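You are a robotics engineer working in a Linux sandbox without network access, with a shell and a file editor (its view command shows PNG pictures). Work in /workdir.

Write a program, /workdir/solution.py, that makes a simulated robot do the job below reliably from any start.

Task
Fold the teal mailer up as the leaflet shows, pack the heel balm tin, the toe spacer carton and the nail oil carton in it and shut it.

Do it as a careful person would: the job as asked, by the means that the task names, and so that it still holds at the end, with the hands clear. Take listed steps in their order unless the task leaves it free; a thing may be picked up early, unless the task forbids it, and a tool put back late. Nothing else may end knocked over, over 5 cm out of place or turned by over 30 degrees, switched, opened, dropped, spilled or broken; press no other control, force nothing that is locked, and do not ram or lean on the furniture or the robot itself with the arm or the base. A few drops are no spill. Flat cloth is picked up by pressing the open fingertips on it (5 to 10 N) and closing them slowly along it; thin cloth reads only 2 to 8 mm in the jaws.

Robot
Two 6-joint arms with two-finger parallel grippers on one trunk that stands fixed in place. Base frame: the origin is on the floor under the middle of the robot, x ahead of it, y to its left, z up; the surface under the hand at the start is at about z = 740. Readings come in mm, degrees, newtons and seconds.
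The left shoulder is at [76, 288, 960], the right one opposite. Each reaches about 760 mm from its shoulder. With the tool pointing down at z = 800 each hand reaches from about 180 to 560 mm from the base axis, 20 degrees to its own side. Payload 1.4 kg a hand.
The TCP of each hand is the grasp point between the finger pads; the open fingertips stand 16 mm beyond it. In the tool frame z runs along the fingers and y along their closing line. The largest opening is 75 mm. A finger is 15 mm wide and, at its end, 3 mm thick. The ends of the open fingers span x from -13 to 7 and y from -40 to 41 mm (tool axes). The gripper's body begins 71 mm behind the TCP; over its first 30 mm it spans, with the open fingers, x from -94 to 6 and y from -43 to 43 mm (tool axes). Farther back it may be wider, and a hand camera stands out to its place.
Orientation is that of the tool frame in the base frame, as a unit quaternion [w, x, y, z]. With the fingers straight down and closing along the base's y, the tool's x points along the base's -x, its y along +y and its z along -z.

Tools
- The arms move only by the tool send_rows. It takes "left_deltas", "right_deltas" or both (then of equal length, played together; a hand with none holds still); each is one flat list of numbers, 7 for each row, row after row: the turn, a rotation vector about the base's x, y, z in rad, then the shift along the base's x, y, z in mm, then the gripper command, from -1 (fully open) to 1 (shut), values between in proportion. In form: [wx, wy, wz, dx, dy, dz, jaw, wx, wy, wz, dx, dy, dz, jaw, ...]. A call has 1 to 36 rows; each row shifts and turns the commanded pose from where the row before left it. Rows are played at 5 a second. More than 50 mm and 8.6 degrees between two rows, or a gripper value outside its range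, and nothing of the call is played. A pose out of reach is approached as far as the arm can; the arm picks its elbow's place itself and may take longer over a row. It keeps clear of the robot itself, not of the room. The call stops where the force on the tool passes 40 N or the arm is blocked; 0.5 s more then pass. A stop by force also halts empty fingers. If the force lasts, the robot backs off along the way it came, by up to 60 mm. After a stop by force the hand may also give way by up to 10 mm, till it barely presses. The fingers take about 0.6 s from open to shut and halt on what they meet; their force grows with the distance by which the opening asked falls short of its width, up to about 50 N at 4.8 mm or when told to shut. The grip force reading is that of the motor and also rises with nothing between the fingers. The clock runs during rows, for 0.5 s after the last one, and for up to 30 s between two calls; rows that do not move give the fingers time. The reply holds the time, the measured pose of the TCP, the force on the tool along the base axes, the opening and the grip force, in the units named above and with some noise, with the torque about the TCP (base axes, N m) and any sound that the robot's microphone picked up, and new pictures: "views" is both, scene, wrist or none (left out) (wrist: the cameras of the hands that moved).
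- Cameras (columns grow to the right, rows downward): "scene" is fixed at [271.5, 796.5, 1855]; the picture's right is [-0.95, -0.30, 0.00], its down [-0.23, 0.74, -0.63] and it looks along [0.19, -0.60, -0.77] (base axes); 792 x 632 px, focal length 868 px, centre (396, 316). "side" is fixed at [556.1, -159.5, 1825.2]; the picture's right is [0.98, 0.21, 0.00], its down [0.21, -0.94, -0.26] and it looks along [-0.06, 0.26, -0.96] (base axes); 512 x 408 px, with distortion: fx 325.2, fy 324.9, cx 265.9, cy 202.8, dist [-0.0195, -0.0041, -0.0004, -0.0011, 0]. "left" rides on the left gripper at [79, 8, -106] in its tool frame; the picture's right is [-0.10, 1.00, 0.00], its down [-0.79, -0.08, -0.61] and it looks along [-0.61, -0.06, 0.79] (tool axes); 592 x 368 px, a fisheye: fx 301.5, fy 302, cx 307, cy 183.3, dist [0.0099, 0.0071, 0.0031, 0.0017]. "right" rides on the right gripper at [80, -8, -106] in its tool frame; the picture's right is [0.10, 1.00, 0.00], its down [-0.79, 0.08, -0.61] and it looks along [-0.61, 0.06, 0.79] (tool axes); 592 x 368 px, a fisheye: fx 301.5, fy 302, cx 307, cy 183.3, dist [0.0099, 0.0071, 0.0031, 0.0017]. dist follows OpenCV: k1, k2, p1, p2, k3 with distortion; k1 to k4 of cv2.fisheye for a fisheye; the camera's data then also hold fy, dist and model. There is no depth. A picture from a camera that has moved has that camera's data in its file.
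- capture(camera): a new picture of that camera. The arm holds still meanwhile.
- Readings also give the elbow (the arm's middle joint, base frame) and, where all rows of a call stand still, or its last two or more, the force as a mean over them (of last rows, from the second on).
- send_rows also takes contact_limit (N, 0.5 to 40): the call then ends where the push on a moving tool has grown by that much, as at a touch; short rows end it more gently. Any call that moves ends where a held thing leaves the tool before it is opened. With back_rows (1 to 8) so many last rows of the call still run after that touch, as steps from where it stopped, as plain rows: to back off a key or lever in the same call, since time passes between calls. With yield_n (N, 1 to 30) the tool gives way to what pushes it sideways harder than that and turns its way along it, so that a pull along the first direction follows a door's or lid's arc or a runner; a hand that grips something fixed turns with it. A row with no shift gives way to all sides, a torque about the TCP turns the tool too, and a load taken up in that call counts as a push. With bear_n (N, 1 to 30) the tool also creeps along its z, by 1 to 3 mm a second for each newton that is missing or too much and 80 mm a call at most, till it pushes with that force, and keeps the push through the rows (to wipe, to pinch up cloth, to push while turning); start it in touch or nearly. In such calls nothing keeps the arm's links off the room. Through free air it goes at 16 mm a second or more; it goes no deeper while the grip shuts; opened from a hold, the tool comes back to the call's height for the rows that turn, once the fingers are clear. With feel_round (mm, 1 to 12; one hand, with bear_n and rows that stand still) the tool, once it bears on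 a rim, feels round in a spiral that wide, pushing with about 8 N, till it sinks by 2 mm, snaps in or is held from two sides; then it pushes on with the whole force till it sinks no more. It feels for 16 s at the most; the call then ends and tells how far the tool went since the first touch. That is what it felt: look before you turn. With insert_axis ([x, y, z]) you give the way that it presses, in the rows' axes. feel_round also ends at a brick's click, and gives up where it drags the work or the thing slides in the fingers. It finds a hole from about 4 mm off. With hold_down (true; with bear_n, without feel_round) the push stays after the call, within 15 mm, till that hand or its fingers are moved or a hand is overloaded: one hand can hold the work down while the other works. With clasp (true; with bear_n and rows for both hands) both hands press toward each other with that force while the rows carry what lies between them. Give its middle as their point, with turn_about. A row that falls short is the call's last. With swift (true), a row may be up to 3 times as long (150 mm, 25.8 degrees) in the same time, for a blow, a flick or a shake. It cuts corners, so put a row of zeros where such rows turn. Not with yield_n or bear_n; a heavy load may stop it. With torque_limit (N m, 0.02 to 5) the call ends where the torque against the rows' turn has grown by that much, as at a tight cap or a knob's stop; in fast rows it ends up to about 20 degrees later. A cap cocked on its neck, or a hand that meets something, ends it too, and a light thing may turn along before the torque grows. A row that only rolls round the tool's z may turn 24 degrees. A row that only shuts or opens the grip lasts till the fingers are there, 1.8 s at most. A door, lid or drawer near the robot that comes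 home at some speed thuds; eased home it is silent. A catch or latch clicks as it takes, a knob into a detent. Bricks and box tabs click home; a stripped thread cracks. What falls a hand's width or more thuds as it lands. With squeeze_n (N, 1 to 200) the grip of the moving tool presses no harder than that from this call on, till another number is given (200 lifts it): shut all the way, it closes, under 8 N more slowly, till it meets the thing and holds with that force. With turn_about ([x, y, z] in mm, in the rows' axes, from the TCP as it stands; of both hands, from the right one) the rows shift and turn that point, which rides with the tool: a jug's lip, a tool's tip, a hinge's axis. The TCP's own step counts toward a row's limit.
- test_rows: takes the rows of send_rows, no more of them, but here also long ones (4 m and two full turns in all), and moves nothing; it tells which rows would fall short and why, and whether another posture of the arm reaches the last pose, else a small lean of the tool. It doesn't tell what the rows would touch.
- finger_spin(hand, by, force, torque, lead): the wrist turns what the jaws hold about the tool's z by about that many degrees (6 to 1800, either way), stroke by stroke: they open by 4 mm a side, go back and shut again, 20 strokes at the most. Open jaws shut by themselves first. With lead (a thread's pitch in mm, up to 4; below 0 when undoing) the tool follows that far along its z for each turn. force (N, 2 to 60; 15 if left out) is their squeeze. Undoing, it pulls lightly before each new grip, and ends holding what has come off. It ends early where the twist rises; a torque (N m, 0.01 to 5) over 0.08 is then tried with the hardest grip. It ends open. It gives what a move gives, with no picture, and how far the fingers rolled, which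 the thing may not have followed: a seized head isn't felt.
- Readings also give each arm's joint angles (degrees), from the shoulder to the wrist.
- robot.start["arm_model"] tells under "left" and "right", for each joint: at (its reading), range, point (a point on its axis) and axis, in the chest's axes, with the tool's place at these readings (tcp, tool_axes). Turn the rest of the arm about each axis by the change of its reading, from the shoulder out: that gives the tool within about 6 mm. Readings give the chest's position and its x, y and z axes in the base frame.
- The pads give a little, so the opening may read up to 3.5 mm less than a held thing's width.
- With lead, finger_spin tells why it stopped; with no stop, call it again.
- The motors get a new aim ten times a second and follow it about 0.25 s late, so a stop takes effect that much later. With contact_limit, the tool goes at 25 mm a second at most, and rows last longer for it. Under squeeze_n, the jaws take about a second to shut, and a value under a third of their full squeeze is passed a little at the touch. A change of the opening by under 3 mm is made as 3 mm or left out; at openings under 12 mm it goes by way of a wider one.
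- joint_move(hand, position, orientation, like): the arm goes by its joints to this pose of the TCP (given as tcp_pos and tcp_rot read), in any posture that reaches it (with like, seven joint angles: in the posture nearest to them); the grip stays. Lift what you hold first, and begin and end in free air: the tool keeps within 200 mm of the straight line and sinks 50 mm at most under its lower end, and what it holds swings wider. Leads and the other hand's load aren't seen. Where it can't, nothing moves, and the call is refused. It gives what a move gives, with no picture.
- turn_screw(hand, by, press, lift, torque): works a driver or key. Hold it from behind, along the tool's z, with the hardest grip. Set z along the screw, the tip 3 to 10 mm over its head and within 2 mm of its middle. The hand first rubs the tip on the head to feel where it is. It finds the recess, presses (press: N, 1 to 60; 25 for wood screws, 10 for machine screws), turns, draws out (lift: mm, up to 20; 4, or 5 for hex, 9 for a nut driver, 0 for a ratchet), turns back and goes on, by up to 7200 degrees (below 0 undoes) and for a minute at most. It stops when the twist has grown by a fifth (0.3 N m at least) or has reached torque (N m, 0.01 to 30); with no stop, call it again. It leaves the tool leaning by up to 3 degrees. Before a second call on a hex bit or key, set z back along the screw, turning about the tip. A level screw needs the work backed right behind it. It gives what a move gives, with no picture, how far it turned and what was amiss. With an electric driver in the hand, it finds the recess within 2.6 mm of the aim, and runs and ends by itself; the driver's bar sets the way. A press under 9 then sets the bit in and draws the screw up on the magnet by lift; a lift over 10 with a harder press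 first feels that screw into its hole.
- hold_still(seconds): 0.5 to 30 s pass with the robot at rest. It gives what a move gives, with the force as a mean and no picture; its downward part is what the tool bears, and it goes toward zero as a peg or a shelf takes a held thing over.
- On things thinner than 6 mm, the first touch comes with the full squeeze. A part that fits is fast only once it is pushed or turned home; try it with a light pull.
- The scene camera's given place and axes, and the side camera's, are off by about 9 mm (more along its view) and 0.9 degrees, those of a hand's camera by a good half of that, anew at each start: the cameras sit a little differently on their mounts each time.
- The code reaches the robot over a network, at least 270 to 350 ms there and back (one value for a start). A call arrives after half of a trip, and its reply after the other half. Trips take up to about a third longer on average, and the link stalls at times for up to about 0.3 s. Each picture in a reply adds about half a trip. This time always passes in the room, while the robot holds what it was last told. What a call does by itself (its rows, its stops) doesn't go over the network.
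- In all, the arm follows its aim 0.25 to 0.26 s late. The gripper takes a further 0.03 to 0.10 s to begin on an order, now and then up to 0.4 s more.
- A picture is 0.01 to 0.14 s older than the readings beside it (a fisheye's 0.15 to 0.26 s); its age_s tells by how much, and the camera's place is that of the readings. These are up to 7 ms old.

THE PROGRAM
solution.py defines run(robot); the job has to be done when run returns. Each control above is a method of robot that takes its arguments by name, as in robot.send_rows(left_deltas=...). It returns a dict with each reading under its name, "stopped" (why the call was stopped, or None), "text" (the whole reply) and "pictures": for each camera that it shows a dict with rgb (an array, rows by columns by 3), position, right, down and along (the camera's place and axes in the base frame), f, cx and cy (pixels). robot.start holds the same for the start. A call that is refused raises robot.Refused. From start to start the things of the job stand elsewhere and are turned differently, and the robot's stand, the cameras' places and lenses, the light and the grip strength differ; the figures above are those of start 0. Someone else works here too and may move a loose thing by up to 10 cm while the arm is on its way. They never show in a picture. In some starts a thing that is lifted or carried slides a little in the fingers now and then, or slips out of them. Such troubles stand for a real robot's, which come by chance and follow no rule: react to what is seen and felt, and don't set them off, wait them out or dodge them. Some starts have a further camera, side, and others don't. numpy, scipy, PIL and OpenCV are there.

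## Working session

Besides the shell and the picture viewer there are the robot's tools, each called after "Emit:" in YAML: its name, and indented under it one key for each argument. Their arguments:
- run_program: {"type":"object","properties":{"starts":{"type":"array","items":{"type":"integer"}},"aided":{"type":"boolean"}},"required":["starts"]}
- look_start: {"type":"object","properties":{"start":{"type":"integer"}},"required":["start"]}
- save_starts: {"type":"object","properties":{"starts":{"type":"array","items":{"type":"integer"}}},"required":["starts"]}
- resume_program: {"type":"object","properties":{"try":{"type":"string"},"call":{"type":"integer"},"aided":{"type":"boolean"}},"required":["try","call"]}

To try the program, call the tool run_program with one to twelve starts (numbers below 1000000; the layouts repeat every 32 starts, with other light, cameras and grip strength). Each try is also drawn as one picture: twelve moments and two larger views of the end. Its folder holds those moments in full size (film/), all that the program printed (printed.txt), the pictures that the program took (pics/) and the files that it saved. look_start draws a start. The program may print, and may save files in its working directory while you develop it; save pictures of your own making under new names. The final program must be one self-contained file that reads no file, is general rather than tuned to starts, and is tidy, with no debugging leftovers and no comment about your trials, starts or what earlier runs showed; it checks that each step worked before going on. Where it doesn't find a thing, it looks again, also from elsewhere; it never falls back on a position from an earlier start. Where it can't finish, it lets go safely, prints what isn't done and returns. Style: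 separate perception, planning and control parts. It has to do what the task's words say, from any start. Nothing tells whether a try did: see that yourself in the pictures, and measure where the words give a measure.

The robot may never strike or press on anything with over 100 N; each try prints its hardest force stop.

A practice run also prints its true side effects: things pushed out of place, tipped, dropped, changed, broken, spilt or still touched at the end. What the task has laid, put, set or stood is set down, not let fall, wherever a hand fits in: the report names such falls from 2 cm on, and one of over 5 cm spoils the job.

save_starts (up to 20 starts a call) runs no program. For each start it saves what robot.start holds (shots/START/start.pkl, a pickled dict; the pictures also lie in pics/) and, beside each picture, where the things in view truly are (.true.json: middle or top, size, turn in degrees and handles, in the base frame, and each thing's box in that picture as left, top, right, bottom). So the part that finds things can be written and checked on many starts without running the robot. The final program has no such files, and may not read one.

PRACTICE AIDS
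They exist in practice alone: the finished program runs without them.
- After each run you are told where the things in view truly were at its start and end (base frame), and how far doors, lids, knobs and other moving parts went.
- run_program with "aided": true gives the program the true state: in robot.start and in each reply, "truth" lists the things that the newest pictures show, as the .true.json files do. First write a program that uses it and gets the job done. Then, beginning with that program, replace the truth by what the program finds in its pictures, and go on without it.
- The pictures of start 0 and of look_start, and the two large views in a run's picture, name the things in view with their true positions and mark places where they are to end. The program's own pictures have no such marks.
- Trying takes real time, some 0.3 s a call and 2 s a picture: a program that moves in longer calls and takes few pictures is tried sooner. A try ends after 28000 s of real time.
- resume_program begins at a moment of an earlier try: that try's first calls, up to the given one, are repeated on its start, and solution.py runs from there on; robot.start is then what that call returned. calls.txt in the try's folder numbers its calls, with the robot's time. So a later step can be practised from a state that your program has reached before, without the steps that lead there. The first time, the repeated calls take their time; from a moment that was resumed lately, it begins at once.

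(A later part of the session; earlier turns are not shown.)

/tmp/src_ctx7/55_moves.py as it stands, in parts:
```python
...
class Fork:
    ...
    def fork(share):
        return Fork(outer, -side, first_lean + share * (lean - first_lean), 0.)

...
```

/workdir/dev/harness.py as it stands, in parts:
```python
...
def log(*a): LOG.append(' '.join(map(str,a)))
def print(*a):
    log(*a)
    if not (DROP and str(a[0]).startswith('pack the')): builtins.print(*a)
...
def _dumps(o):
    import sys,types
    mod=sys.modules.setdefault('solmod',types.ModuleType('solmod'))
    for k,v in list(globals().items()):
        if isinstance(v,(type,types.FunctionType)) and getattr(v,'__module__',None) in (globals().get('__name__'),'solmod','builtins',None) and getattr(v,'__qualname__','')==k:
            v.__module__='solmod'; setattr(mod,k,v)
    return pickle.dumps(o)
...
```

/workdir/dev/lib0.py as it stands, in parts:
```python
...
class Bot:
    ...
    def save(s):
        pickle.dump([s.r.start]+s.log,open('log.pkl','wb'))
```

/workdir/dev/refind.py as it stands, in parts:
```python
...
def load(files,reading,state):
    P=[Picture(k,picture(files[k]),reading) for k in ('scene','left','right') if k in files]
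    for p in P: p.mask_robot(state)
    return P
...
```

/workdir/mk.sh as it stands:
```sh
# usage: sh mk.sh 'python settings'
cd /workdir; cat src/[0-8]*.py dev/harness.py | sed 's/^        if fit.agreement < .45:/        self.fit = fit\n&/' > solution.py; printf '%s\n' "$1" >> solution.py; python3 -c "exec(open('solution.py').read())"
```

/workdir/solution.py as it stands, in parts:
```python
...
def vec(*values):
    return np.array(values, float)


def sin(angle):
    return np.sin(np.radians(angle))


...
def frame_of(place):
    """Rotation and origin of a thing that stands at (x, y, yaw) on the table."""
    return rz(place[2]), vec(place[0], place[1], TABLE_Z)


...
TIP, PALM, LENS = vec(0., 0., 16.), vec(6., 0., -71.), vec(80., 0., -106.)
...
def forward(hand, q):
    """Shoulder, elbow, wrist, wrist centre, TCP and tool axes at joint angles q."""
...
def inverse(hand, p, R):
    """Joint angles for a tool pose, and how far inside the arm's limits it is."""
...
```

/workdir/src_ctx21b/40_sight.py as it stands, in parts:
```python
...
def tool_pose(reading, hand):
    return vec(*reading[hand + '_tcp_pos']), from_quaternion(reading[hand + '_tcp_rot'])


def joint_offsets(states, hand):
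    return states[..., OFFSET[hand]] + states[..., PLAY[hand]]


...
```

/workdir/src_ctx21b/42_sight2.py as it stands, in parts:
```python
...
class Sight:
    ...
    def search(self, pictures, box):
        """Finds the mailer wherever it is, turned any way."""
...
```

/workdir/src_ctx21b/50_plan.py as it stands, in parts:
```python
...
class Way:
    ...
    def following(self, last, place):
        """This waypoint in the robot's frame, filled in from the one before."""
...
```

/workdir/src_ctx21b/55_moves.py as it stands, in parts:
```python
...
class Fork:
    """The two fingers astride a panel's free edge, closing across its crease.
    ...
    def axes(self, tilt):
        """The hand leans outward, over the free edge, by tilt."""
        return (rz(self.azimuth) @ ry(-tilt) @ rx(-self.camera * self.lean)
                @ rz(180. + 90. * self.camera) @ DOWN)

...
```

Emit:
resume_program:
  try: "106_start259"
  call: 232
  aided: true

```text
start 259: the program ran to its end; ended at 562 s after 12 calls; force stops 0; side effects: parcel right side is still touched; parcel right inner is still touched; parcel left side is still touched; parcel left inner is still touched; parcel left dust is still touched; picture: runs/107_start259/film.png
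truly, at the start (base frame, mm): teal mailer middle [405.0, 256.0, 741.0], turned -127.0 degrees; heel balm tin middle [262.0, -85.0, 756.0], turned -100.0 degrees; teal mailer inside top [409.0, 253.0, 743.0], turned -127.0 degrees; toe spacer carton middle [342.0, -93.0, 756.0], turned -95.0 degrees; nail oil carton middle [417.0, -100.0, 757.0], turned -90.0 degrees; teal mailer front wall middle [331.0, 311.0, 741.0], turned to 0.0 degrees (shut 90.0, open 0.0); teal mailer right front ear middle [256.0, 208.0, 741.0], turned to -0.0 degrees (shut 90.0, open 0.0); teal mailer right outer wall middle [325.0, 147.0, 741.0], turned to 0.0 degrees (shut 90.0, open 0.0); teal mailer right wall top middle [304.0, 119.0, 741.0], turned to 0.0 degrees (shut 90.0, open 0.0); teal mailer back wall middle [480.0, 200.0, 741.0], turned to -0.0 degrees (shut 90.0, open 0.0); teal mailer left front ear middle [408.0, 413.0, 741.0], turned to -0.0 degrees (shut 90.0, open 0.0); teal mailer right inner wall middle [284.0, 92.0, 741.0], turned to 0.0 degrees (shut 90.0, open 0.0); teal mailer right back ear middle [403.0, 99.0, 741.0], turned to 0.0 degrees (shut 90.0, open 0.0); teal mailer left outer wall middle [486.0, 364.0, 741.0], turned to 0.0 degrees (shut 90.0, open 0.0); teal mailer left wall top middle [506.0, 392.0, 741.0], turned to 0.0 degrees (shut 90.0, open 0.0); teal mailer left back ear middle [555.0, 304.0, 741.0], turned to 0.0 degrees (shut 90.0, open 0.0)
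truly, at the end (base frame, mm): teal mailer middle [374.0, 128.0, 743.0], turned -83.0 degrees; heel balm tin middle [262.0, -85.0, 756.0], turned -100.0 degrees; toe spacer carton middle [342.0, -93.0, 756.0], turned -95.0 degrees; nail oil carton middle [417.0, -100.0, 757.0], turned -90.0 degrees; teal mailer right inner wall middle [386.0, 32.0, 774.0], turned to 93.4 degrees (shut 90.0, open 0.0); teal mailer right outer wall middle [387.0, 26.0, 773.0], turned to 90.4 degrees (shut 90.0, open 0.0); teal mailer left inner wall middle [363.0, 217.0, 778.0], turned to 80.8 degrees (shut 90.0, open 0.0); teal mailer left outer wall middle [361.0, 231.0, 776.0], turned to 89.0 degrees (shut 90.0, open 0.0); teal mailer left wall top middle [361.0, 228.0, 808.0], turned to 85.2 degrees (shut 90.0, open 0.0); teal mailer right front ear middle [352.0, 25.0, 772.0], turned to 89.9 degrees (shut 90.0, open 0.0); teal mailer left front ear middle [327.0, 223.0, 775.0], turned to 89.5 degrees (shut 90.0, open 0.0); teal mailer left lid wing middle [425.0, 250.0, 868.0], turned to -1.5 degrees (shut 90.0, open 0.0); teal mailer back wall middle [435.0, 136.0, 775.0], turned to 89.2 degrees (shut 90.0, open 0.0); teal mailer right lid wing middle [454.0, 20.0, 865.0], turned to 0.4 degrees (shut 90.0, open 0.0); teal mailer front wall middle [312.0, 120.0, 774.0], turned to 89.0 degrees (shut 90.0, open 0.0); teal mailer lid middle [439.0, 135.0, 866.0], turned to -2.3 degrees (shut 90.0, open 0.0)
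truly, parts that move: teal mailer front wall turns from 90 (shut) to 0 (open) degrees: 0 at the start, 0 to 144.2 on the way, 89 at the end; teal mailer right front ear turns from 90 (shut) to 0 (open) degrees: -0 at the start, -13.1 to 169.9 on the way, 89.9 at the end; teal mailer right outer wall turns from 90 (shut) to 0 (open) degrees: 0 at the start, 0 to 90.4 on the way, 90.4 at the end; teal mailer right wall top turns from 90 (shut) to 0 (open) degrees: 0 at the start, 0 to 98 on the way, 87.1 at the end; teal mailer back wall turns from 90 (shut) to 0 (open) degrees: -0 at the start, -0.3 to 158.3 on the way, 89.2 at the end; teal mailer left front ear turns from 90 (shut) to 0 (open) degrees: -0 at the start, -13.1 to 165.1 on the way, 89.5 at the end; teal mailer right inner wall turns from 90 (shut) to 0 (open) degrees: 0 at the start, 0 to 112.2 on the way, 93.4 at the end; teal mailer right back ear turns from 90 (shut) to 0 (open) degrees: 0 at the start, -60.4 to 157 on the way, 89.5 at the end
pushed box [395. 120.   0.] 741.0 0 fr=89.0 ba=89.2 li=-1.6 LFE=89.5 LBE=89.5 LO=89.0 LT=90.3 LI=73.6 LW=0.9 RFE=89.5 RBE=89.5 RO=89.6 RT=86.6 RI=93.8 RW=0.4 | pt [-33.8  96.8  78.7] z [ 82.   -3.3 -57.1] y [-0.3 99.8 -6.3] F [-7.5  0.9 21.2] w 18.6
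right box [395. 120.   0.] 741.0 0 fr=89.0 ba=89.2 li=-1.6 LFE=89.5 LO=89.0 LT=90.1 LI=73.9 LW=0.9 RFE=89.5 RO=89.6 RT=86.6 RW=0.4 | pt [ 27.8 -91.7  25.6] z [ 78.1   2.9 -62.4] y [-1.4 99.9  2.9] F [-1.2 -3.1  7.2] w 8.7
12 more box [395. 120.   0.] 741.0 0 fr=89.0 ba=89.2 li=-1.6 LFE=89.5 LO=89.0 LT=89.7 LI=74.4 LW=0.9 RFE=89.5 RO=89.7 RT=86.6 RW=0.4 | pt [-30.3  96.   69.2] z [ 83.3  -3.9 -55.3] y [-0.1 99.8 -7.1] F [-8.2  1.1 20.4] w 20.8
eased box [374. 128.   7.] 743.0 1 fr=89.0 ba=89.2 li=-2.2 LFE=89.5 LO=89.0 LT=85.4 LI=80.6 LW=-1.5 RFE=89.9 RO=90.4 RT=87.1 RI=93.4 RW=0.4 | pt [-21.5  99.4  88.2] z [ 71.7  -9.1 -69.1] y [ 9.8 99.5 -3. ] F [ 6.5 -0.6  0.2] w 20.1
```

```bash
cd /workdir; ls runs | tr '\n' ' ' | cut -c1-6000 | tail -c 2500; echo; for f in $(ls runs/*/trace.txt | tail -60); do awk -v f=$f '/= roll_side_wall/{p=1;print f,$0;next} /^#/{p=0} p' $f; done > /tmp/rolls.txt; grep -c roll_side /tmp/rolls.txt; grep -v 'look lr' /tmp/rolls.txt | tail -75 | cut -c1-150
```

```text
tart1 052_start18 052_start2 052_start3 052_start4 052_start7 052_start8 052_start9 053_start1 053_start2 053_start22 053_start3 053_start4 053_start6 053_start7 053_start9 054_start1 055_start1 056_start1 057_start1 058_start7 059_start0 059_start14 059_start16 059_start17 059_start18 059_start20 059_start5 059_start8 060_start8 061_start8 062_start10 062_start11 062_start12 062_start13 062_start14 062_start15 062_start19 062_start21 062_start23 062_start24 062_start25 062_start26 063_start19 064_start19 065_start19 066_start19 067_start19 068_start19 068_start24 068_start27 068_start28 068_start29 068_start30 068_start31 068_start33 068_start34 068_start35 068_start36 068_start38 069_start32 069_start37 069_start39 069_start40 069_start41 069_start42 069_start43 069_start44 069_start45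 069_start46 069_start47 069_start48 070_start104 070_start113 070_start114 070_start115 070_start116 070_start117 070_start118 070_start119 070_start120 070_start121 070_start122 070_start123 071_start61 071_start62 071_start63 071_start64 071_start65 071_start66 071_start67 071_start68 072_start68 073_start62 074_start68 075_start68 076_start68 077_start130 077_start131 077_start132 077_start133 077_start134 077_start135 077_start136 077_start137 077_start138 077_start139 078_start134 079_start139 080_start134 081_start139 082_start139 083_start164 083_start166 083_start168 083_start170 083_start174 083_start177 083_start180 083_start181 083_start182 083_start186 084_start177 085_start177 086_start182 087_start182 088_start182 089_start204 089_start205 089_start206 089_start207 089_start208 089_start209 089_start210 089_start211 089_start212 089_start213 089_start214 089_start215 090_start216 090_start217 090_start218 090_start219 090_start220 090_start221 090_start222 090_start223 090_start224 090_start225 090_start226 090_start227 091_start222 091_start223 091_start225 092_start222 093_start222 094_start222 095_start222 096_start222 097_start222 098_start228 098_start229 098_start230 098_start231 098_start232 098_start233 098_start234 098_start235 098_start236 098_start237 099_start240 099_start241 099_start242 099_start243 099_start244 099_start245 099_start246 099_start247 099_start248 099_start249 099_start250 099_start251 100_start229 101_start229 102_start229 103_start222 104_start229 105_start222 106_start252 106_start253 106_start254 106_start255 106_start256 106_start257 106_start258 106_start259 106_start260 106_start261 106_start262 106_start263 107_start259 

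66
      ~177 move r at [-30 -100 70] short [-1 -2 -1] w 8.5
runs/098_start235/trace.txt  = roll_side_wall Rbox=10@0/25 lean=49 along=33 first_lean=29 side=1 
      ~196 travel l at [-7 228 75] short [1 -0 2] w 0.0
   [198] look l 0.93 [402 94 1] err [-10 -6 -1] LO=40(+0) TILT 1
      ~199 move l at [11 100 113] short [5 3 3] w 0.0
      ~200 move l at [33 50 66] short [4 -5 8] w 64.4
      ~201 move l at [33 75 24] short [-0 2 2] w 31.3
      ~202 move l at [-32 94 76] short [-2 1 -1] w 23.0
      ~203 move l at [-32 96 83] short [-2 2 2] w 22.5
      ~204 move l at [-32 100 83] short [-1 -2 0] w 8.5
   TEXT 205 ['heard: click, click']
      ~205 move l at [-32 100 70] short [1 -2 -2] w 9.2
      ~206 move l at [-32 100 70] short [-2 -2 -1] w 9.2
      ~207 move l at [-32 100 70] short [-2 -2 -1] w 8.5
runs/098_start236/trace.txt  = roll_side_wall Rbox=12@13/25 lean=49 along=28 first_lean=25 side=-1 
      ~181 travel r at [-12 -232 70] short [1 -1 4] w 0.0
   [183] look r 0.88 [378 73 1] err [8 -9 -2] LBE=60(+12) RO=37(+0) 
      ~184 move r at [6 -100 113] short [2 -4 1] w 0.0
      ~185 move r at [28 -50 66] short [2 4 11] w 64.0
      ~186 move r at [28 -75 24] short [-2 -3 2] w 31.2
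      ~187 move r at [-38 -94 76] short [-3 -3 -1] w 23.8
      ~188 move r at [-38 -96 83] short [-4 -3 4] w 23.4
      ~189 move r at [-38 -100 83] short [-4 -1 3] w 8.6
   TEXT 190 ['heard: click, click']
      ~190 move r at [-38 -100 70] short [-2 -2 -3] w 9.4
      ~191 move r at [-38 -100 70] short [-3 -2 -2] w 9.4
      ~192 move r at [-38 -100 70] short [-3 -2 -2] w 8.6
runs/098_start236/trace.txt  = roll_side_wall Lbox=11@13/25 lean=49 along=31 first_lean=25 side=1 
      ~220 travel l at [-9 230 73] short [4 -0 1] w 0.0
   [222] look l 0.95 [383 74 1] err [8 -8 -2] LO=38(+0) 
      ~223 move l at [9 100 113] short [7 3 3] w 0.0
      ~224 move l at [31 50 66] short [5 -6 7] w 64.0
      ~225 move l at [31 75 24] short [2 1 -0] w 28.9
      ~226 move l at [-35 94 76] short [-0 -0 -2] w 23.0
      ~227 move l at [-35 96 83] short [0 0 1] w 22.6
      ~228 move l at [-35 100 83] short [0 1 -1] w 18.3
      ~229 move l at [-35 100 70] short [2 -2 -5] w 19.5
      ~230 move l at [-35 96 83] short [1 2 -0] w 23.8
      ~231 move l at [-35 100 83] short [-1 1 -3] w 15.6
      ~232 move l at [-35 100 70] short [-0 -2 -3] w 18.7
      ~233 move l at [-35 96 83] short [1 2 -0] w 23.0
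      ~234 move l at [-35 100 83] short [1 2 -2] w 14.0
      ~235 move l at [-35 100 70] short [3 -3 -2] w 14.8
      ~236 move l at [-35 96 83] short [2 2 -1] w 21.4
      ~237 move l at [-35 100 83] short [3 -2 -2] w 8.6
   TEXT 238 ['heard: click, click']
      ~238 move l at [-35 100 70] short [5 -6 0] w 9.4
      ~239 move l at [-35 100 70] short [1 -2 1] w 9.4
      ~240 move l at [-35 100 70] short [1 -2 1] w 8.6
runs/098_start237/trace.txt  = roll_side_wall Rbox=10@13/25 lean=49 along=28 first_lean=25 side=-1 
      ~192 travel r at [-12 -232 71] short [3 -3 2] w 0.0
   [194] look r 0.92 [391 65 -0] err [-5 5 1] RO=37(-1) 
      ~195 move r at [6 -100 113] short [3 -1 3] w 0.0
      ~196 move r at [28 -50 66] short [1 7 9] w 63.7
      ~197 move r at [28 -75 24] short [-2 -4 1] w 31.2
      ~198 move r at [-38 -94 76] short [-2 -2 -1] w 23.1
      ~199 move r at [-38 -96 83] short [-2 -3 3] w 23.0
      ~200 move r at [-38 -100 83] short [-2 -0 2] w 8.5
   TEXT 201 ['heard: click, click']
      ~201 move r at [-38 -100 70] short [-1 -0 -2] w 9.2
      ~202 move r at [-38 -100 70] short [-3 -1 -2] w 9.2
      ~203 move r at [-38 -100 70] short [-3 -1 -2] w 8.5
runs/098_start237/trace.txt  = roll_side_wall Lbox=11@13/25 lean=49 along=31 first_lean=25 side=1 
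      ~222 travel l at [-9 230 73] short [-2 -1 3] w 0.0
   [224] look l 0.92 [394 65 -0] err [-7 5 1] LO=39(+0) 
      ~225 move l at [9 100 113] short [4 4 1] w 0.0
      ~226 move l at [31 50 66] short [7 -5 10] w 63.8
      ~227 move l at [31 75 24] short [0 3 -1] w 30.9
      ~228 move l at [-35 94 76] short [-0 3 -2] w 23.8
      ~229 move l at [-35 96 83] short [-0 3 0] w 23.5
      ~230 move l at [-35 100 83] short [1 0 -0] w 8.7
   TEXT 231 ['heard: click, click']
      ~231 move l at [-35 100 70] short [1 0 -4] w 9.2
      ~232 move l at [-35 100 70] short [-1 0 -2] w 9.2
      ~233 move l at [-35 100 70] short [-1 0 -2] w 8.5
```

```bash
cd /workdir && ls runs/107_start259/pics | grep png; python3 - <<'E'
from PIL import Image
import glob
fs=sorted(glob.glob('runs/107_start259/pics/*.png'))
L=[f for f in fs if 'left' in f][-3:]; R=[f for f in fs if 'right' in f][-2:]; S=[f for f in fs if 'scene' in f][-4:]
W=Image.new('RGB',(1776,1104))
W.paste(Image.open(L[0]).resize((888,552),Image.LANCZOS),(0,0))
W.paste(Image.open(R[0]).crop((148,0,444,184)).resize((888,552),Image.LANCZOS),(888,0))
W.paste(Image.open(S[0]).crop((230,230,526,414)).resize((888,552),Image.LANCZOS),(0,552))
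W.paste(Image.open(L[2]).resize((888,552),Image.LANCZOS),(888,552))
W.save('/tmp/a.png')
E
```

```text
277_scene.png
278_left.png
279_right.png
280_side.png
281_scene.png
283_scene.png
284_left.png
286_scene.png
287_left.png
288_right.png
```

View /tmp/a.png

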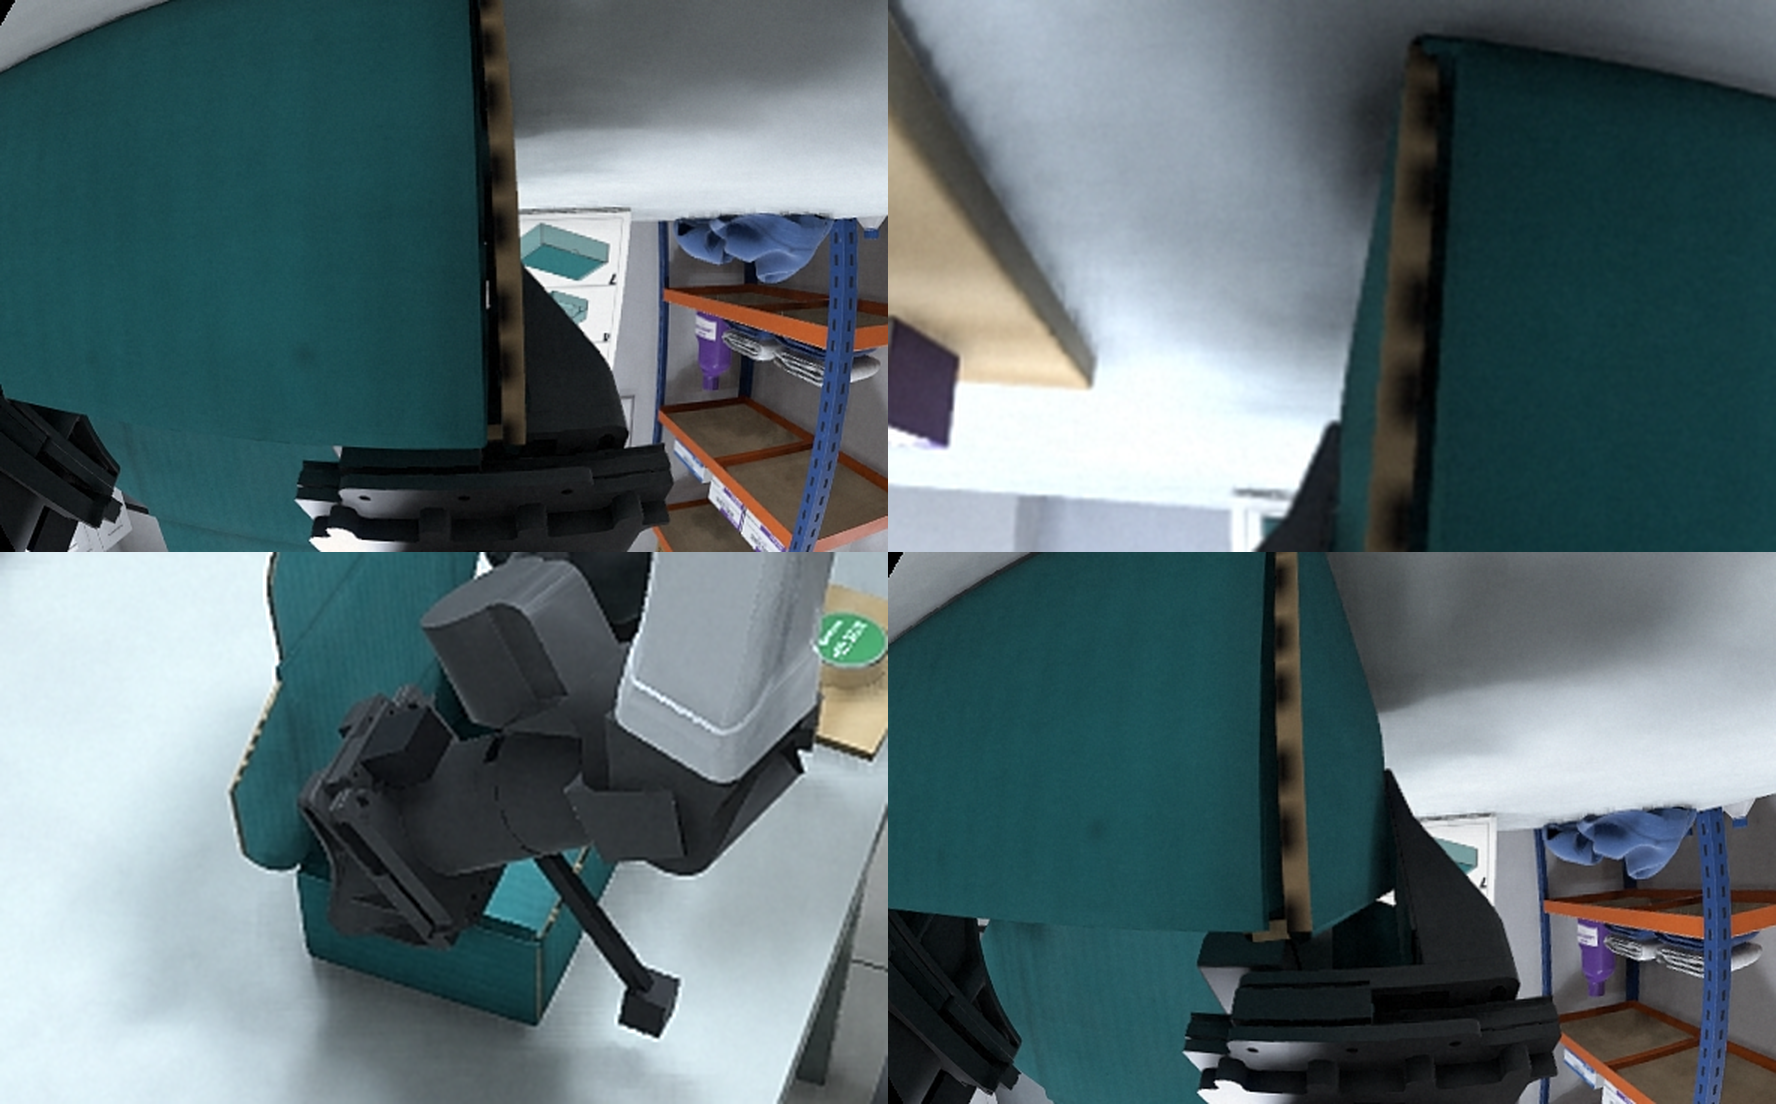

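```bash
cd /workdir && python3 - <<'E'
import glob,re
n=0;bad=0
for f in sorted(glob.glob('runs/*/trace.txt')):
    if int(f[5:8])<59: continue
    t=open(f).read()
    for blk in re.split(r'\n(?=#)',t):
        if '= roll_side_wall' not in blk: continue
        L=blk[blk.index('= roll_side_wall'):].split('\n')
        ws=[(l.split()[0],re.search(r'short (\[.*?\])',l).group(1),float(l.split()[-1])) for l in L if re.search(r'at \[\S+ -?100 83\]',l)]
        n+=1
        if len(ws)!=1 or ws[0][2]>10: bad+=1; print(f,L[0][17:],ws, 'NOCLICK' if 'do not click' in blk else '')
print(n,bad)
E
sed -n 1,200p src/50_plan.py
```

```text
runs/059_start0/trace.txt Lbox=10@13/25 lean=49 along=34 first_lean=25 side=1  [('~207', '[-1 3 -3]', 13.9), ('~210', '[1 2 -1]', 8.6)] 
runs/059_start18/trace.txt Rbox=11@22/25 lean=49 along=36 first_lean=29 side=-1  [('~176', '[-2 -3 1]', 16.2), ('~179', '[0 1 3]', 8.3)] 
runs/059_start18/trace.txt Lbox=12@22/25 lean=49 along=36 first_lean=29 side=1  [('~209', '[-1 3 -2]', 16.6), ('~212', '[1 -1 -1]', 8.6)] 
runs/059_start5/trace.txt Lbox=10@13/25 lean=49 along=31 first_lean=30 side=1  [('~232', '[-4 4 -1]', 17.3), ('~235', '[-1 2 -1]', 8.7)] 
runs/059_start8/trace.txt Lbox=12@22/25 lean=49 along=36 first_lean=29 side=1  [('~244', '[-4 3 -3]', 17.4), ('~247', '[-3 2 -3]', 14.3), ('~250', '[-2 -1 -2]', 8.5)] 
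runs/062_start11/trace.txt Lbox=11@22/25 lean=49 along=36 first_lean=29 side=1  [('~209', '[-3 3 -1]', 13.7), ('~212', '[1 0 3]', 8.7)] 
runs/062_start12/trace.txt Rbox=10@22/25 lean=49 along=34 first_lean=30 side=-1  [('~216', '[-4 -3 -5]', 12.5), ('~219', '[-3 -1 -5]', 8.5)] 
runs/062_start12/trace.txt Lbox=12@22/25 lean=49 along=36 first_lean=29 side=1  [('~249', '[-1 4 -1]', 17.5), ('~252', '[-2 4 -1]', 16.0), ('~255', '[-1 3 -2]', 13.8), ('~258', '[-0 2 -2]', 8.5)] 
runs/062_start14/trace.txt Rbox=10@13/25 lean=49 along=31 first_lean=25 side=-1  [('~186', '[-1 -2 1]', 16.6), ('~189', '[-0 -0 0]', 8.6)] 
runs/062_start14/trace.txt Lbox=12@13/25 lean=49 along=31 first_lean=24 side=1  [('~219', '[-3 3 -2]', 17.6), ('~222', '[1 0 -1]', 8.6)] 
runs/062_start15/trace.txt Lbox=11@13/25 lean=49 along=35 first_lean=29 side=1  [('~223', '[1 2 -2]', 16.6), ('~226', '[4 -1 1]', 8.6)] 
runs/062_start23/trace.txt Lbox=10@13/25 lean=49 along=34 first_lean=25 side=1  [('~216', '[-2 3 -4]', 17.3), ('~219', '[-1 2 -5]', 14.0), ('~222', '[-0 1 -2]', 8.6)] 
runs/062_start25/trace.txt Rbox=12@14/26 lean=49 along=26 first_lean=30 side=-1  [('~181', '[-3 -2 1]', 8.6), ('~184', '[-2 -1 2]', 8.4)] 
runs/068_start19/trace.txt Lbox=11@13/25 lean=49 along=31 first_lean=25 side=1  [('~244', '[-5 3 -1]', 17.2), ('~247', '[-4 0 -3]', 8.6)] 
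runs/068_start28/trace.txt Rbox=10@9/25 lean=49 along=28 first_lean=25 side=-1  [('~188', '[-5 -3 1]', 8.5), ('~191', '[-4 -2 2]', 8.5)] 
runs/068_start28/trace.txt Lbox=10@13/25 lean=49 along=34 first_lean=30 side=1  [('~221', '[-2 2 -2]', 17.0), ('~224', '[-1 1 -3]', 14.5), ('~227', '[0 -1 -1]', 8.5)] 
runs/068_start29/trace.txt Lbox=8@10/25 lean=49 along=31 first_lean=30 side=1  [('~225', '[-0 1 -1]', 17.6), ('~228', '[-2 0 -2]', 16.0), ('~231', '[-1 -1 1]', 13.3), ('~234', '[1 -2 0]', 8.5)] 
runs/068_start31/trace.txt Lbox=10@22/25 lean=49 along=35 first_lean=29 side=1  [('~225', '[-3 5 -2]', 16.5), ('~228', '[-2 1 1]', 8.5)] 
runs/068_start33/trace.txt Lbox=10@13/25 lean=49 along=34 first_lean=25 side=1  [('~262', '[2 2 -3]', 17.3), ('~265', '[2 1 -2]', 13.3), ('~268', '[3 -0 -2]', 8.3)] 
runs/068_start34/trace.txt Lbox=10@22/25 lean=49 along=35 first_lean=29 side=1  [('~228', '[-1 2 -2]', 17.2), ('~231', '[-1 2 -2]', 15.3), ('~234', '[0 -1 1]', 8.5)] 
runs/068_start35/trace.txt Lbox=9@13/25 lean=49 along=31 first_lean=30 side=1  [('~237', '[-2 3 -1]', 17.9), ('~240', '[-2 3 -2]', 14.4), ('~243', '[0 1 -1]', 8.6)] 
runs/068_start38/trace.txt Lbox=12@13/25 lean=49 along=31 first_lean=25 side=1  [('~217', '[-2 3 -2]', 15.7), ('~220', '[-2 4 -1]', 13.5)] 
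runs/069_start40/trace.txt Lbox=10@22/25 lean=49 along=35 first_lean=29 side=1  [('~308', '[-1 4 -1]', 16.1), ('~311', '[0 0 -0]', 8.6)] 
runs/069_start42/trace.txt Lbox=11@22/25 lean=49 along=36 first_lean=29 side=1  [('~217', '[-3 3 -1]', 17.8), ('~220', '[-2 2 -2]', 13.6), ('~223', '[0 -0 2]', 8.6)] 
runs/069_start43/trace.txt Rbox=10@22/25 lean=49 along=35 first_lean=29 side=-1  [('~179', '[-3 -4 -1]', 17.2), ('~182', '[-3 -2 -2]', 8.6)] 
runs/069_start44/trace.txt Lbox=12@22/25 lean=49 along=36 first_lean=29 side=1  [('~215', '[-2 4 -0]', 16.9), ('~218', '[-1 3 -1]', 12.0), ('~221', '[0 2 4]', 8.6)] 
runs/069_start47/trace.txt Lbox=11@22/25 lean=49 along=35 first_lean=29 side=1  [('~209', '[-2 1 -2]', 17.2), ('~212', '[2 -2 -1]', 8.6)] 
runs/071_start62/trace.txt Rbox=11@0/25 lean=49 along=36 first_lean=29 side=1  [('~209', '[-6 5 -2]', 15.9), ('~212', '[-3 2 1]', 8.5)] 
runs/071_start63/trace.txt Lbox=10@22/25 lean=49 along=35 first_lean=29 side=1  [('~226', '[-0 2 -1]', 16.1), ('~229', '[1 -1 -0]', 8.5)] 
runs/071_start64/trace.txt Lbox=11@22/25 lean=49 along=36 first_lean=29 side=1  [('~229', '[-1 3 -1]', 17.2), ('~232', '[-1 2 -1]', 14.0), ('~235', '[1 1 1]', 8.5)] 
runs/071_start65/trace.txt Lbox=10@13/25 lean=49 along=35 first_lean=29 side=1  [('~218', '[-0 2 -1]', 17.0), ('~221', '[2 -2 1]', 8.6)] 
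runs/071_start67/trace.txt Lbox=10@22/25 lean=49 along=34 first_lean=29 side=1  [('~233', '[-1 3 -1]', 17.9), ('~236', '[-1 2 -2]', 12.5), ('~239', '[-0 2 -0]', 8.6)] 
runs/071_start68/trace.txt Rbox=-18@11/26 lean=49 along=36 first_lean=32 side=-1  [('~278', '[-23 -12 -29]', 0.0), ('~281', '[-9 10 1]', 0.0), ('~284', '[-5 11 0]', 0.0)] 
runs/071_start68/trace.txt Rtab=-10@6/23 lean=49 along=33 first_lean=26 side=-1  [('~337', '[-0 3 -1]', 0.0), ('~340', '[-0 -1 -2]', 0.0)] 
runs/077_start130/trace.txt Lbox=12@13/25 lean=49 along=31 first_lean=25 side=1  [('~243', '[-3 4 -1]', 16.9), ('~246', '[-2 4 -3]', 14.2), ('~249', '[-0 0 1]', 8.5)] 
runs/077_start131/trace.txt Lbox=10@13/25 lean=49 along=31 first_lean=25 side=1  [('~241', '[-3 5 -3]', 17.6), ('~244', '[-3 4 -2]', 14.3), ('~247', '[-1 2 -2]', 8.6)] 
runs/077_start133/trace.txt Lbox=10@13/25 lean=49 along=34 first_lean=29 side=1  [('~222', '[1 2 -2]', 18.1), ('~225', '[1 -2 -2]', 8.6)] 
runs/077_start135/trace.txt Lbox=10@22/25 lean=49 along=35 first_lean=29 side=1  [('~243', '[-3 2 -2]', 17.4), ('~246', '[-2 2 -3]', 15.0), ('~249', '[0 -1 1]', 8.7)] 
runs/077_start136/trace.txt Lbox=10@13/25 lean=49 along=34 first_lean=29 side=1  [('~246', '[-1 2 -2]', 16.0), ('~249', '[1 2 -1]', 12.2)] 
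runs/077_start137/trace.txt Lbox=10@13/25 lean=49 along=31 first_lean=25 side=1  [('~213', '[-0 1 0]', 17.7), ('~216', '[-0 -0 -1]', 14.1), ('~219', '[2 -1 2]', 8.6)] 
runs/077_start139/trace.txt Lbox=10@13/25 lean=49 along=35 first_lean=29 side=1  [('~208', '[-3 0 -2]', 17.1), ('~211', '[-1 -3 0]', 8.6)] 
runs/083_start170/trace.txt Lbox=12@22/25 lean=49 along=36 first_lean=29 side=1  [('~209', '[-0 3 -2]', 17.0), ('~212', '[0 0 -1]', 8.6)] 
runs/083_start174/trace.txt Lbox=11@22/25 lean=49 along=34 first_lean=24 side=1  [('~267', '[-4 1 -1]', 13.0), ('~270', '[-1 -1 3]', 8.6)] 
runs/091_start222/trace.txt Lbox=12@22/25 lean=49 along=36 first_lean=29 side=1  [('~214', '[-1 4 -2]', 16.5), ('~217', '[3 -0 -1]', 8.6)] 
runs/098_start231/trace.txt Rbox=10@0/25 lean=49 along=35 first_lean=29 side=1  [('~249', '[-0 2 -3]', 16.8), ('~252', '[2 -1 -2]', 8.4)] 
runs/098_start232/trace.txt Lbox=10@22/25 lean=49 along=35 first_lean=29 side=1  [('~243', '[-2 3 -3]', 17.1), ('~246', '[-1 3 -1]', 14.7), ('~249', '[-1 1 -0]', 8.5)] 
runs/098_start234/trace.txt Lbox=12@22/25 lean=49 along=36 first_lean=29 side=1  [('~218', '[-1 3 -2]', 18.6), ('~221', '[0 3 -4]', 14.4), ('~224', '[-0 1 -0]', 8.4)] 
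runs/098_start236/trace.txt Lbox=11@13/25 lean=49 along=31 first_lean=25 side=1  [('~228', '[0 1 -1]', 18.3), ('~231', '[-1 1 -3]', 15.6), ('~234', '[1 2 -2]', 14.0), ('~237', '[3 -2 -2]', 8.6)] 
162 48
# ======================================================================
# Planning: hand poses, rehearsal of a move, choice of its postures
# ======================================================================

PARK = vec(-25, 5, 90, 82, 65, -30)
ANYHOW, FROM_OUTSIDE, WITH_PALM = 1, 2, 3


class Trouble(Exception):
    """A step did not go as it should."""


class Way:
    """A waypoint: the tool's `point` is to be `at` a place, with axes R.

    What is left out stays as it was.  `force` is the push that the hand is to
    exert, `shut` tells the fingers to squeeze (`opening` is then what they are
    expected to reach), `touch` tells which panels the fingers may lie
    against, and how, and `folds` the crease angles that are expected there.
    """

    KEPT = ('at', 'R', 'point', 'opening', 'shut', 'force', 'touch')

    def __init__(self, at=None, R=None, point=None, opening=None, shut=None, force=None,
                 touch=None, folds=None, place=None, frame=None, step=25., turn=6., rows=1):
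        self.at, self.R, self.point, self.opening = at, R, point, opening
        self.shut, self.force, self.touch = shut, force, touch
        self.folds, self.place, self.frame = folds or {}, place, frame
        self.step, self.turn, self.rows = step, turn, rows

    def following(self, last, place):
        """This waypoint in the robot's frame, filled in from the one before."""
        turn, origin = frame_of(place if self.frame is None else self.frame)
        full = Way(step=self.step, turn=self.turn, rows=self.rows)
        for key in self.KEPT:
            value = getattr(self, key)
            if value is None:
                value = getattr(last, key)
            elif key in ('at', 'R', 'force'):
                value = turn @ value + (origin if key == 'at' else 0.)
            setattr(full, key, value)
        return full

    def tcp(self):
        return self.at - self.R @ self.point


def free_way(hand, q, opening):
    *_, p, R = forward(hand, q)
    return Way(p + R @ TIP, R, TIP, opening, False, np.zeros(3), {})


class Track:
    """The poses on the way from one full waypoint to the next."""

    def __init__(self, a, b, coarse=False):
        swing = turn_of(b.R @ a.R.T)
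        length, angle = np.linalg.norm(b.at - a.at), np.linalg.norm(swing)
        if coarse:
            count = max(length / 30., angle / 15., 1.)
        else:
            count = max(length / b.step, angle / b.turn, np.linalg.norm(b.force - a.force) / 3.,
                        b.rows)
        self.share = share = np.arange(1., np.ceil(count) + 1.) / np.ceil(count)
        self.R = np.array([rotation(swing * t) @ a.R for t in share])
        self.point, self.force = self.between(a.point, b.point), self.between(a.force, b.force)
        self.p = self.between(a.at, b.at) - apply(self.R, self.point)
        self.opening = self.between(a.opening, b.opening)

    def between(self, a, b):
        return a + np.multiply.outer(self.share, b - a)


class Item:
    """A thing on the table.  Its long side lies along its yaw; once handled, it may have rolled about that side."""

    def __init__(self, name, colour, size, squeeze=None):
        self.name, self.colour, self.size, self.squeeze = name, colour, vec(*size), squeeze
        self.place = self.from_close_by = np.zeros(3)
        self.disc, self.handled = size[0] == size[1], False
        self.lay(0, 0.)

    def lay(self, roll, bottom):
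        length, width, height = np.abs(rx(roll) @ self.size)
        self.roll, self.round = roll, self.disc and roll % 180 == 0
        self.flips = range(0, 360, 30 if self.round else 180)
        self.half, self.height, self.bottom, self.top = vec(length, width) / 2, height, bottom, bottom + height

    def laid(self, roll, bottom):
        item = copy.copy(self)
        item.lay(roll, bottom)
        return item

    def gap(self, points):
        turn, origin = frame_of(self.place)
        local = (points - origin) @ turn
        beside = np.maximum(np.abs(local[..., :2]) - self.half, 0.)
        return np.sqrt((beside ** 2).sum(-1) + np.maximum(local[..., 2] - self.top, 0.) ** 2)


def room_around(balls, places, frames, blocks, touch=None):
    """Room between an arm and each of: mailer, table, other things, trunk; per posture.

    Toward the fingertips less room is asked for, and none at the tips themselves.
    """
    turn = rz(places[:, 2])
    local = (balls[:, :-5] - np.c_[places[:, :2], np.full(len(places), TABLE_Z)][:, None]) @ turn
    beside, before = offsets_from_panels(local, frames)
    gaps = np.hypot(beside, before) - CARD / 2 - RADII[:-5]
    if touch is not None:
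        pose, panel = np.nonzero(touch)
        behind = np.where((beside[pose, panel] < 1.) & (touch[pose, panel] == FROM_OUTSIDE)[:, None],
                          7. - before[pose, panel] - RADII[:-5], 99.)
        may_touch = np.where((touch[pose, panel] == WITH_PALM)[:, None], IS_HAND[:-5], IS_FINGER[:-5])
        gaps[pose, panel] = np.where(may_touch, behind, gaps[pose, panel])
    counted = FROM_TIP[:-5] > 10.
    scale = np.clip(FROM_TIP[:-5] / 50., 0.25, 1.)
    near = [gaps.min(1), local[..., 2] - RADII[:-5], np.full(local.shape[:2], 99.)]
    for block in blocks:
        near[2] = np.minimum(near[2], block.gap(balls[:, :-5]) - RADII[:-5])
    return np.c_[np.stack([(g / scale)[:, counted].min(1) for g in near], 1),
                 gap_to_trunk(balls).min(1)]


class Mover:
    """What rehearsing a move and making it have in common."""

    def __init__(self, box, stance, blocks):
        self.box, self.stance, self.blocks = box, stance, blocks
        self.grips, self.load, self.offsets = {}, None, {hand: np.zeros(6) for hand in SIDE}

    def advance(self, hand, way, coarse=False):
        """Takes over a waypoint; gives the track to it and the mailer as it was before."""
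        before = self.box.folded({})
        if way.place is not None:
            self.box.place = np.array(way.place, float)
        for name, angle in way.folds.items():
            self.box[name] = angle
        last, self.stance[hand] = self.stance[hand], way.following(self.stance[hand], self.box.place)
        return Track(last, self.stance[hand], coarse), before

    def here(self, hand):
        """Place of the hand's tool point and its axes, in the mailer's frame."""
        turn, origin = frame_of(self.box.place)
        return (self.stance[hand].at - origin) @ turn, turn.T @ self.stance[hand].R


class Rehearsal(Mover):
    """Goes through a move in thought and tells how much room it leaves."""

    def __init__(self, start):
        super().__init__(start.box.folded({}), dict(start.stance), list(start.blocks))
        self.grips, self.load, self.offsets, self.samples = dict(start.grips), start.load, start.offsets, []

    def note(self, places, angles, moving=None, track=None):
        sample, n = {'places': places, 'angles': angles}, len(places)
        for hand, way in self.stance.items():
            touch = np.zeros((n, len(PANELS)), int)
            for name, how in way.touch.items():
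                touch[:, INDEX[name]] = how
            if hand == moving:
                sample[hand] = track.p, track.R, track.opening, track.point, track.force, touch
            else:
                standing = way.tcp(), way.R, way.opening, way.point, way.force
                sample[hand] = *(np.array([part] * n, float) for part in standing), touch
        self.samples.append(sample)

    def reach(self, hand, way):
        self.stance[hand] = way.following(free_way(hand, PARK, self.stance[hand].opening), self.box.place)
        self.imagine({})

    def move(self, hand, *ways, **_):
        for way in ways:
            track, before = self.advance(hand, way, coarse=True)
            self.note(track.between(before.place, self.box.place),
                      track.between(before.angles, self.box.angles), hand, track)

    def park(self, hand):
        self.stance[hand] = free_way(hand, PARK, self.stance[hand].opening)

    def imagine(self, folds):
        """Also asks for room with the creases at these angles."""
        self.note(self.box.place[None].copy(), self.box.folded(folds).angles[None])

    def look(self, *_, **__):
        pass

    def look_at(self, _):
        pass

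    def confirm(self, *_):
        pass

    def measured(self, hand):
        return self.here(hand)[0]

    def width(self, _, expected):
        return expected

    def push_home(self, *_, **__):
```

```bash
cd /workdir && sh mk.sh "" && cat > /tmp/d.py <<'E'
exec(open('/workdir/solution.py').read())
_dumps(0)
for run,call,along in (('098_start236',229,31),('098_start234',219,36),('098_start232',244,35)):
    marks=pickle.load(open(f'runs/{run}/marks.pkl','rb')); log_=pickle.load(open(f'runs/{run}/log.pkl','rb')); looks=pickle.load(open(f'runs/{run}/looks.pkl','rb'))
    k=min(c for c in looks if c>call); sight,box,_,_=pickle.loads(looks[k])
    off=joint_offsets(sight['mean'],'left'); fork=Fork('left outer',-1,49,0.)
    seat=vec(along-87*sin(49),99.8,70.); Q,o=frame_of(box.place)
    w=Way(seat,fork.axes(0.),PALM,9.,True,-22*Z,{}).following(None,box.place); q=inverse('left',w.tcp(),w.R)[0]
    for c in range(call-3,call+9):
        rd=[l for l in log_ if l[0]==c][0][3]; qq=inverse('left',*tool_pose(rd,'left'))[0]+off; *_,p,R=forward('left',qq)
        print(c,'palm',(p+R@PALM-o)@Q,'tip',(p+R@TIP-o)@Q,'z',R[:,2]@Q*100,'y',R[:,1]@Q*100,rd['left_width'],rd['left_grasp_force'], qq-q if c==call else '')
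    print(off)
E
python3 /tmp/d.py
```

```text
226 palm [-34.5  93.8  77.8] tip [35.7 92.9 26. ] z [ 76.2  -1.1 -64.8] y [  0.4 100.   -1.2] 23.0 4.2 
227 palm [-35.1  95.5  82. ] tip [34.6 94.5 29.7] z [ 75.6  -1.3 -65.4] y [  0.7 100.   -1.1] 22.6 3.2 
228 palm [-35.2  99.1  84.2] tip [34.7 96.5 32. ] z [ 75.8  -3.1 -65.2] y [ 0.8 99.9 -3.9] 18.3 50.3 
229 palm [-37.1 101.9  69.9] tip [ 35.1 100.4  21.1] z [ 78.8  -1.8 -61.5] y [  0.9 100.   -1.7] 19.5 15.4 [-0.1  0.3  2.9 -6.6 -0.1 -0.7]
230 palm [-35.9  94.   83.2] tip [34.3 93.  31.4] z [ 76.2  -1.2 -64.8] y [  0.3 100.   -1.4] 23.8 1.2 
231 palm [-34.3  99.2  86.2] tip [35.9 97.2 34.6] z [ 76.3  -2.4 -64.6] y [  0.7 100.   -2.9] 15.6 49.9 
232 palm [-34.6 101.6  65.9] tip [ 38.1 100.7  17.8] z [ 79.4  -1.1 -60.8] y [  0.5 100.   -1.1] 18.7 11.8 
233 palm [-36.1  94.   83. ] tip [33.6 93.  30.7] z [ 75.6  -1.1 -65.4] y [  0.6 100.   -1. ] 23.0 0.8 
234 palm [-35.8  98.2  85.1] tip [34.3 96.6 33.3] z [ 76.1  -1.9 -64.8] y [  0.4 100.   -2.4] 14.0 42.1 
235 palm [-37.6 102.8  64.6] tip [ 34.9 102.9  16. ] z [ 79.    0.1 -61.3] y [  0.  100.    0.2] 14.8 15.8 
236 palm [-37.1  94.3  83.6] tip [32.6 93.5 31.2] z [ 75.6  -1.  -65.4] y [  0.5 100.   -0.9] 21.4 1.3 
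237 palm [-37.4 101.5  84.3] tip [ 32.2 100.5  31.8] z [ 75.5  -1.  -65.6] y [  1.  100.   -0.4] 8.6 50.0 
[ 2.7 -0.7  0.9 -4.5  3.4  5.7]
216 palm [-28.7  90.8  79.2] tip [41.7 89.8 27.8] z [ 76.5  -1.3 -64.4] y [  0.3 100.   -1.6] 23.7 4.1 
217 palm [-27.8  93.7  82.6] tip [42.3 92.2 30.8] z [ 76.1  -1.8 -64.9] y [  0.8 100.   -1.8] 23.4 3.0 
218 palm [-28.2  96.7  85.1] tip [41.8 93.6 33.3] z [ 76.1  -3.7 -64.8] y [ 1.3 99.9 -4.2] 18.6 56.2 
219 palm [-30.   97.   69.4] tip [42.1 94.5 20.3] z [ 78.6  -3.  -61.8] y [ 1.1 99.9 -3.5] 19.8 13.7 [ 0.3  0.8  1.9 -6.2 -0.5  0.1]
220 palm [-29.6  93.9  84.6] tip [40.2 92.8 32.4] z [ 75.8  -1.3 -65.2] y [  0.5 100.   -1.5] 21.3 1.1 
221 palm [-29.7  97.3  86.7] tip [40.6 95.  35.2] z [ 76.4  -2.9 -64.5] y [ 0.3 99.9 -4. ] 14.4 47.8 
222 palm [-31.2  98.2  65.5] tip [39.8 96.2 15. ] z [ 77.3  -2.4 -63.5] y [  1.4 100.   -2. ] 16.5 9.3 
223 palm [-31.5  94.   82.3] tip [37.8 93.7 29.3] z [ 75.1  -0.3 -66. ] y [  0.1 100.   -0.3] 23.1 0.0 
224 palm [-29.4  98.4  83.1] tip [40.3 97.9 30.6] z [ 75.5  -0.5 -65.5] y [  0.8 100.    0.1] 8.4 55.7 
225 palm [-33.5  99.7  64.5] tip [37.4 98.4 13.7] z [ 77.1  -1.4 -63.7] y [  2.1 100.    0.3] 9.3 14.3 
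226 palm [-28.6  98.8  70.4] tip [42.9 97.5 20.5] z [ 77.8  -1.5 -62.8] y [  1.6 100.   -0.4] 9.3 14.5 
227 palm [-28.7  98.8  70.3] tip [42.9 97.5 20.5] z [ 78.   -1.5 -62.6] y [  1.6 100.   -0.4] 8.7 56.4 
[ 0.1  0.1  0.2  0.2 -1.7  0.6]
241 palm [-27.5  91.4  78.7] tip [42.9 91.  27.2] z [ 76.4  -0.5 -64.5] y [ -0.1 100.   -0.9] 23.2 2.4 
242 palm [-27.8  93.9  83.8] tip [41.9 92.8 31.4] z [ 75.7  -1.3 -65.4] y [  0.4 100.   -1.5] 23.1 1.4 
243 palm [-28.1  97.1  85.5] tip [42.  94.5 33.7] z [ 76.1  -3.2 -64.8] y [ 0.6 99.9 -4.3] 17.1 47.0 
244 palm [-29.1  97.7  70.4] tip [43.5 95.6 22.1] z [ 79.3  -2.5 -60.9] y [  0.9 100.   -2.9] 18.8 13.2 [ 0.1  1.2  1.8 -6.8 -0.6  0.1]
245 palm [-29.1  92.7  82.9] tip [40.6 91.6 30.5] z [ 75.7  -1.3 -65.4] y [  0.1 100.   -1.9] 23.0 1.2 
246 palm [-29.5  97.1  84.1] tip [40.6 95.2 32.3] z [ 76.1  -2.4 -64.9] y [ 0.1 99.9 -3.6] 14.7 41.5 
247 palm [-31.8  99.5  65.8] tip [39.1 97.9 15. ] z [ 77.1  -1.8 -63.7] y [  1.  100.   -1.7] 16.2 9.8 
248 palm [-29.2  94.   83.2] tip [40.6 93.5 30.8] z [ 75.7  -0.6 -65.4] y [ -0.2 100.   -1.2] 23.2 0.0 
249 palm [-29.5  99.   83. ] tip [40.2 98.8 30.5] z [ 75.6  -0.2 -65.5] y [  0.2 100.   -0.1] 8.5 53.3 
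250 palm [-32.1 101.3  65.2] tip [ 39.2 100.8  15.1] z [ 77.7  -0.5 -63. ] y [  1.2 100.    0.6] 9.1 16.1 
251 palm [-27.8 100.   70.1] tip [43.6 99.3 20.1] z [ 77.8  -0.8 -62.8] y [  0.9 100.   -0.2] 9.2 15.7 
252 palm [-27.8 100.1  70.1] tip [43.6 99.3 20.1] z [ 77.8  -1.  -62.8] y [  1.  100.   -0.4] 8.5 53.3 
[ 0.7 -0.1  0.4 -1.8  1.   1.6]
```

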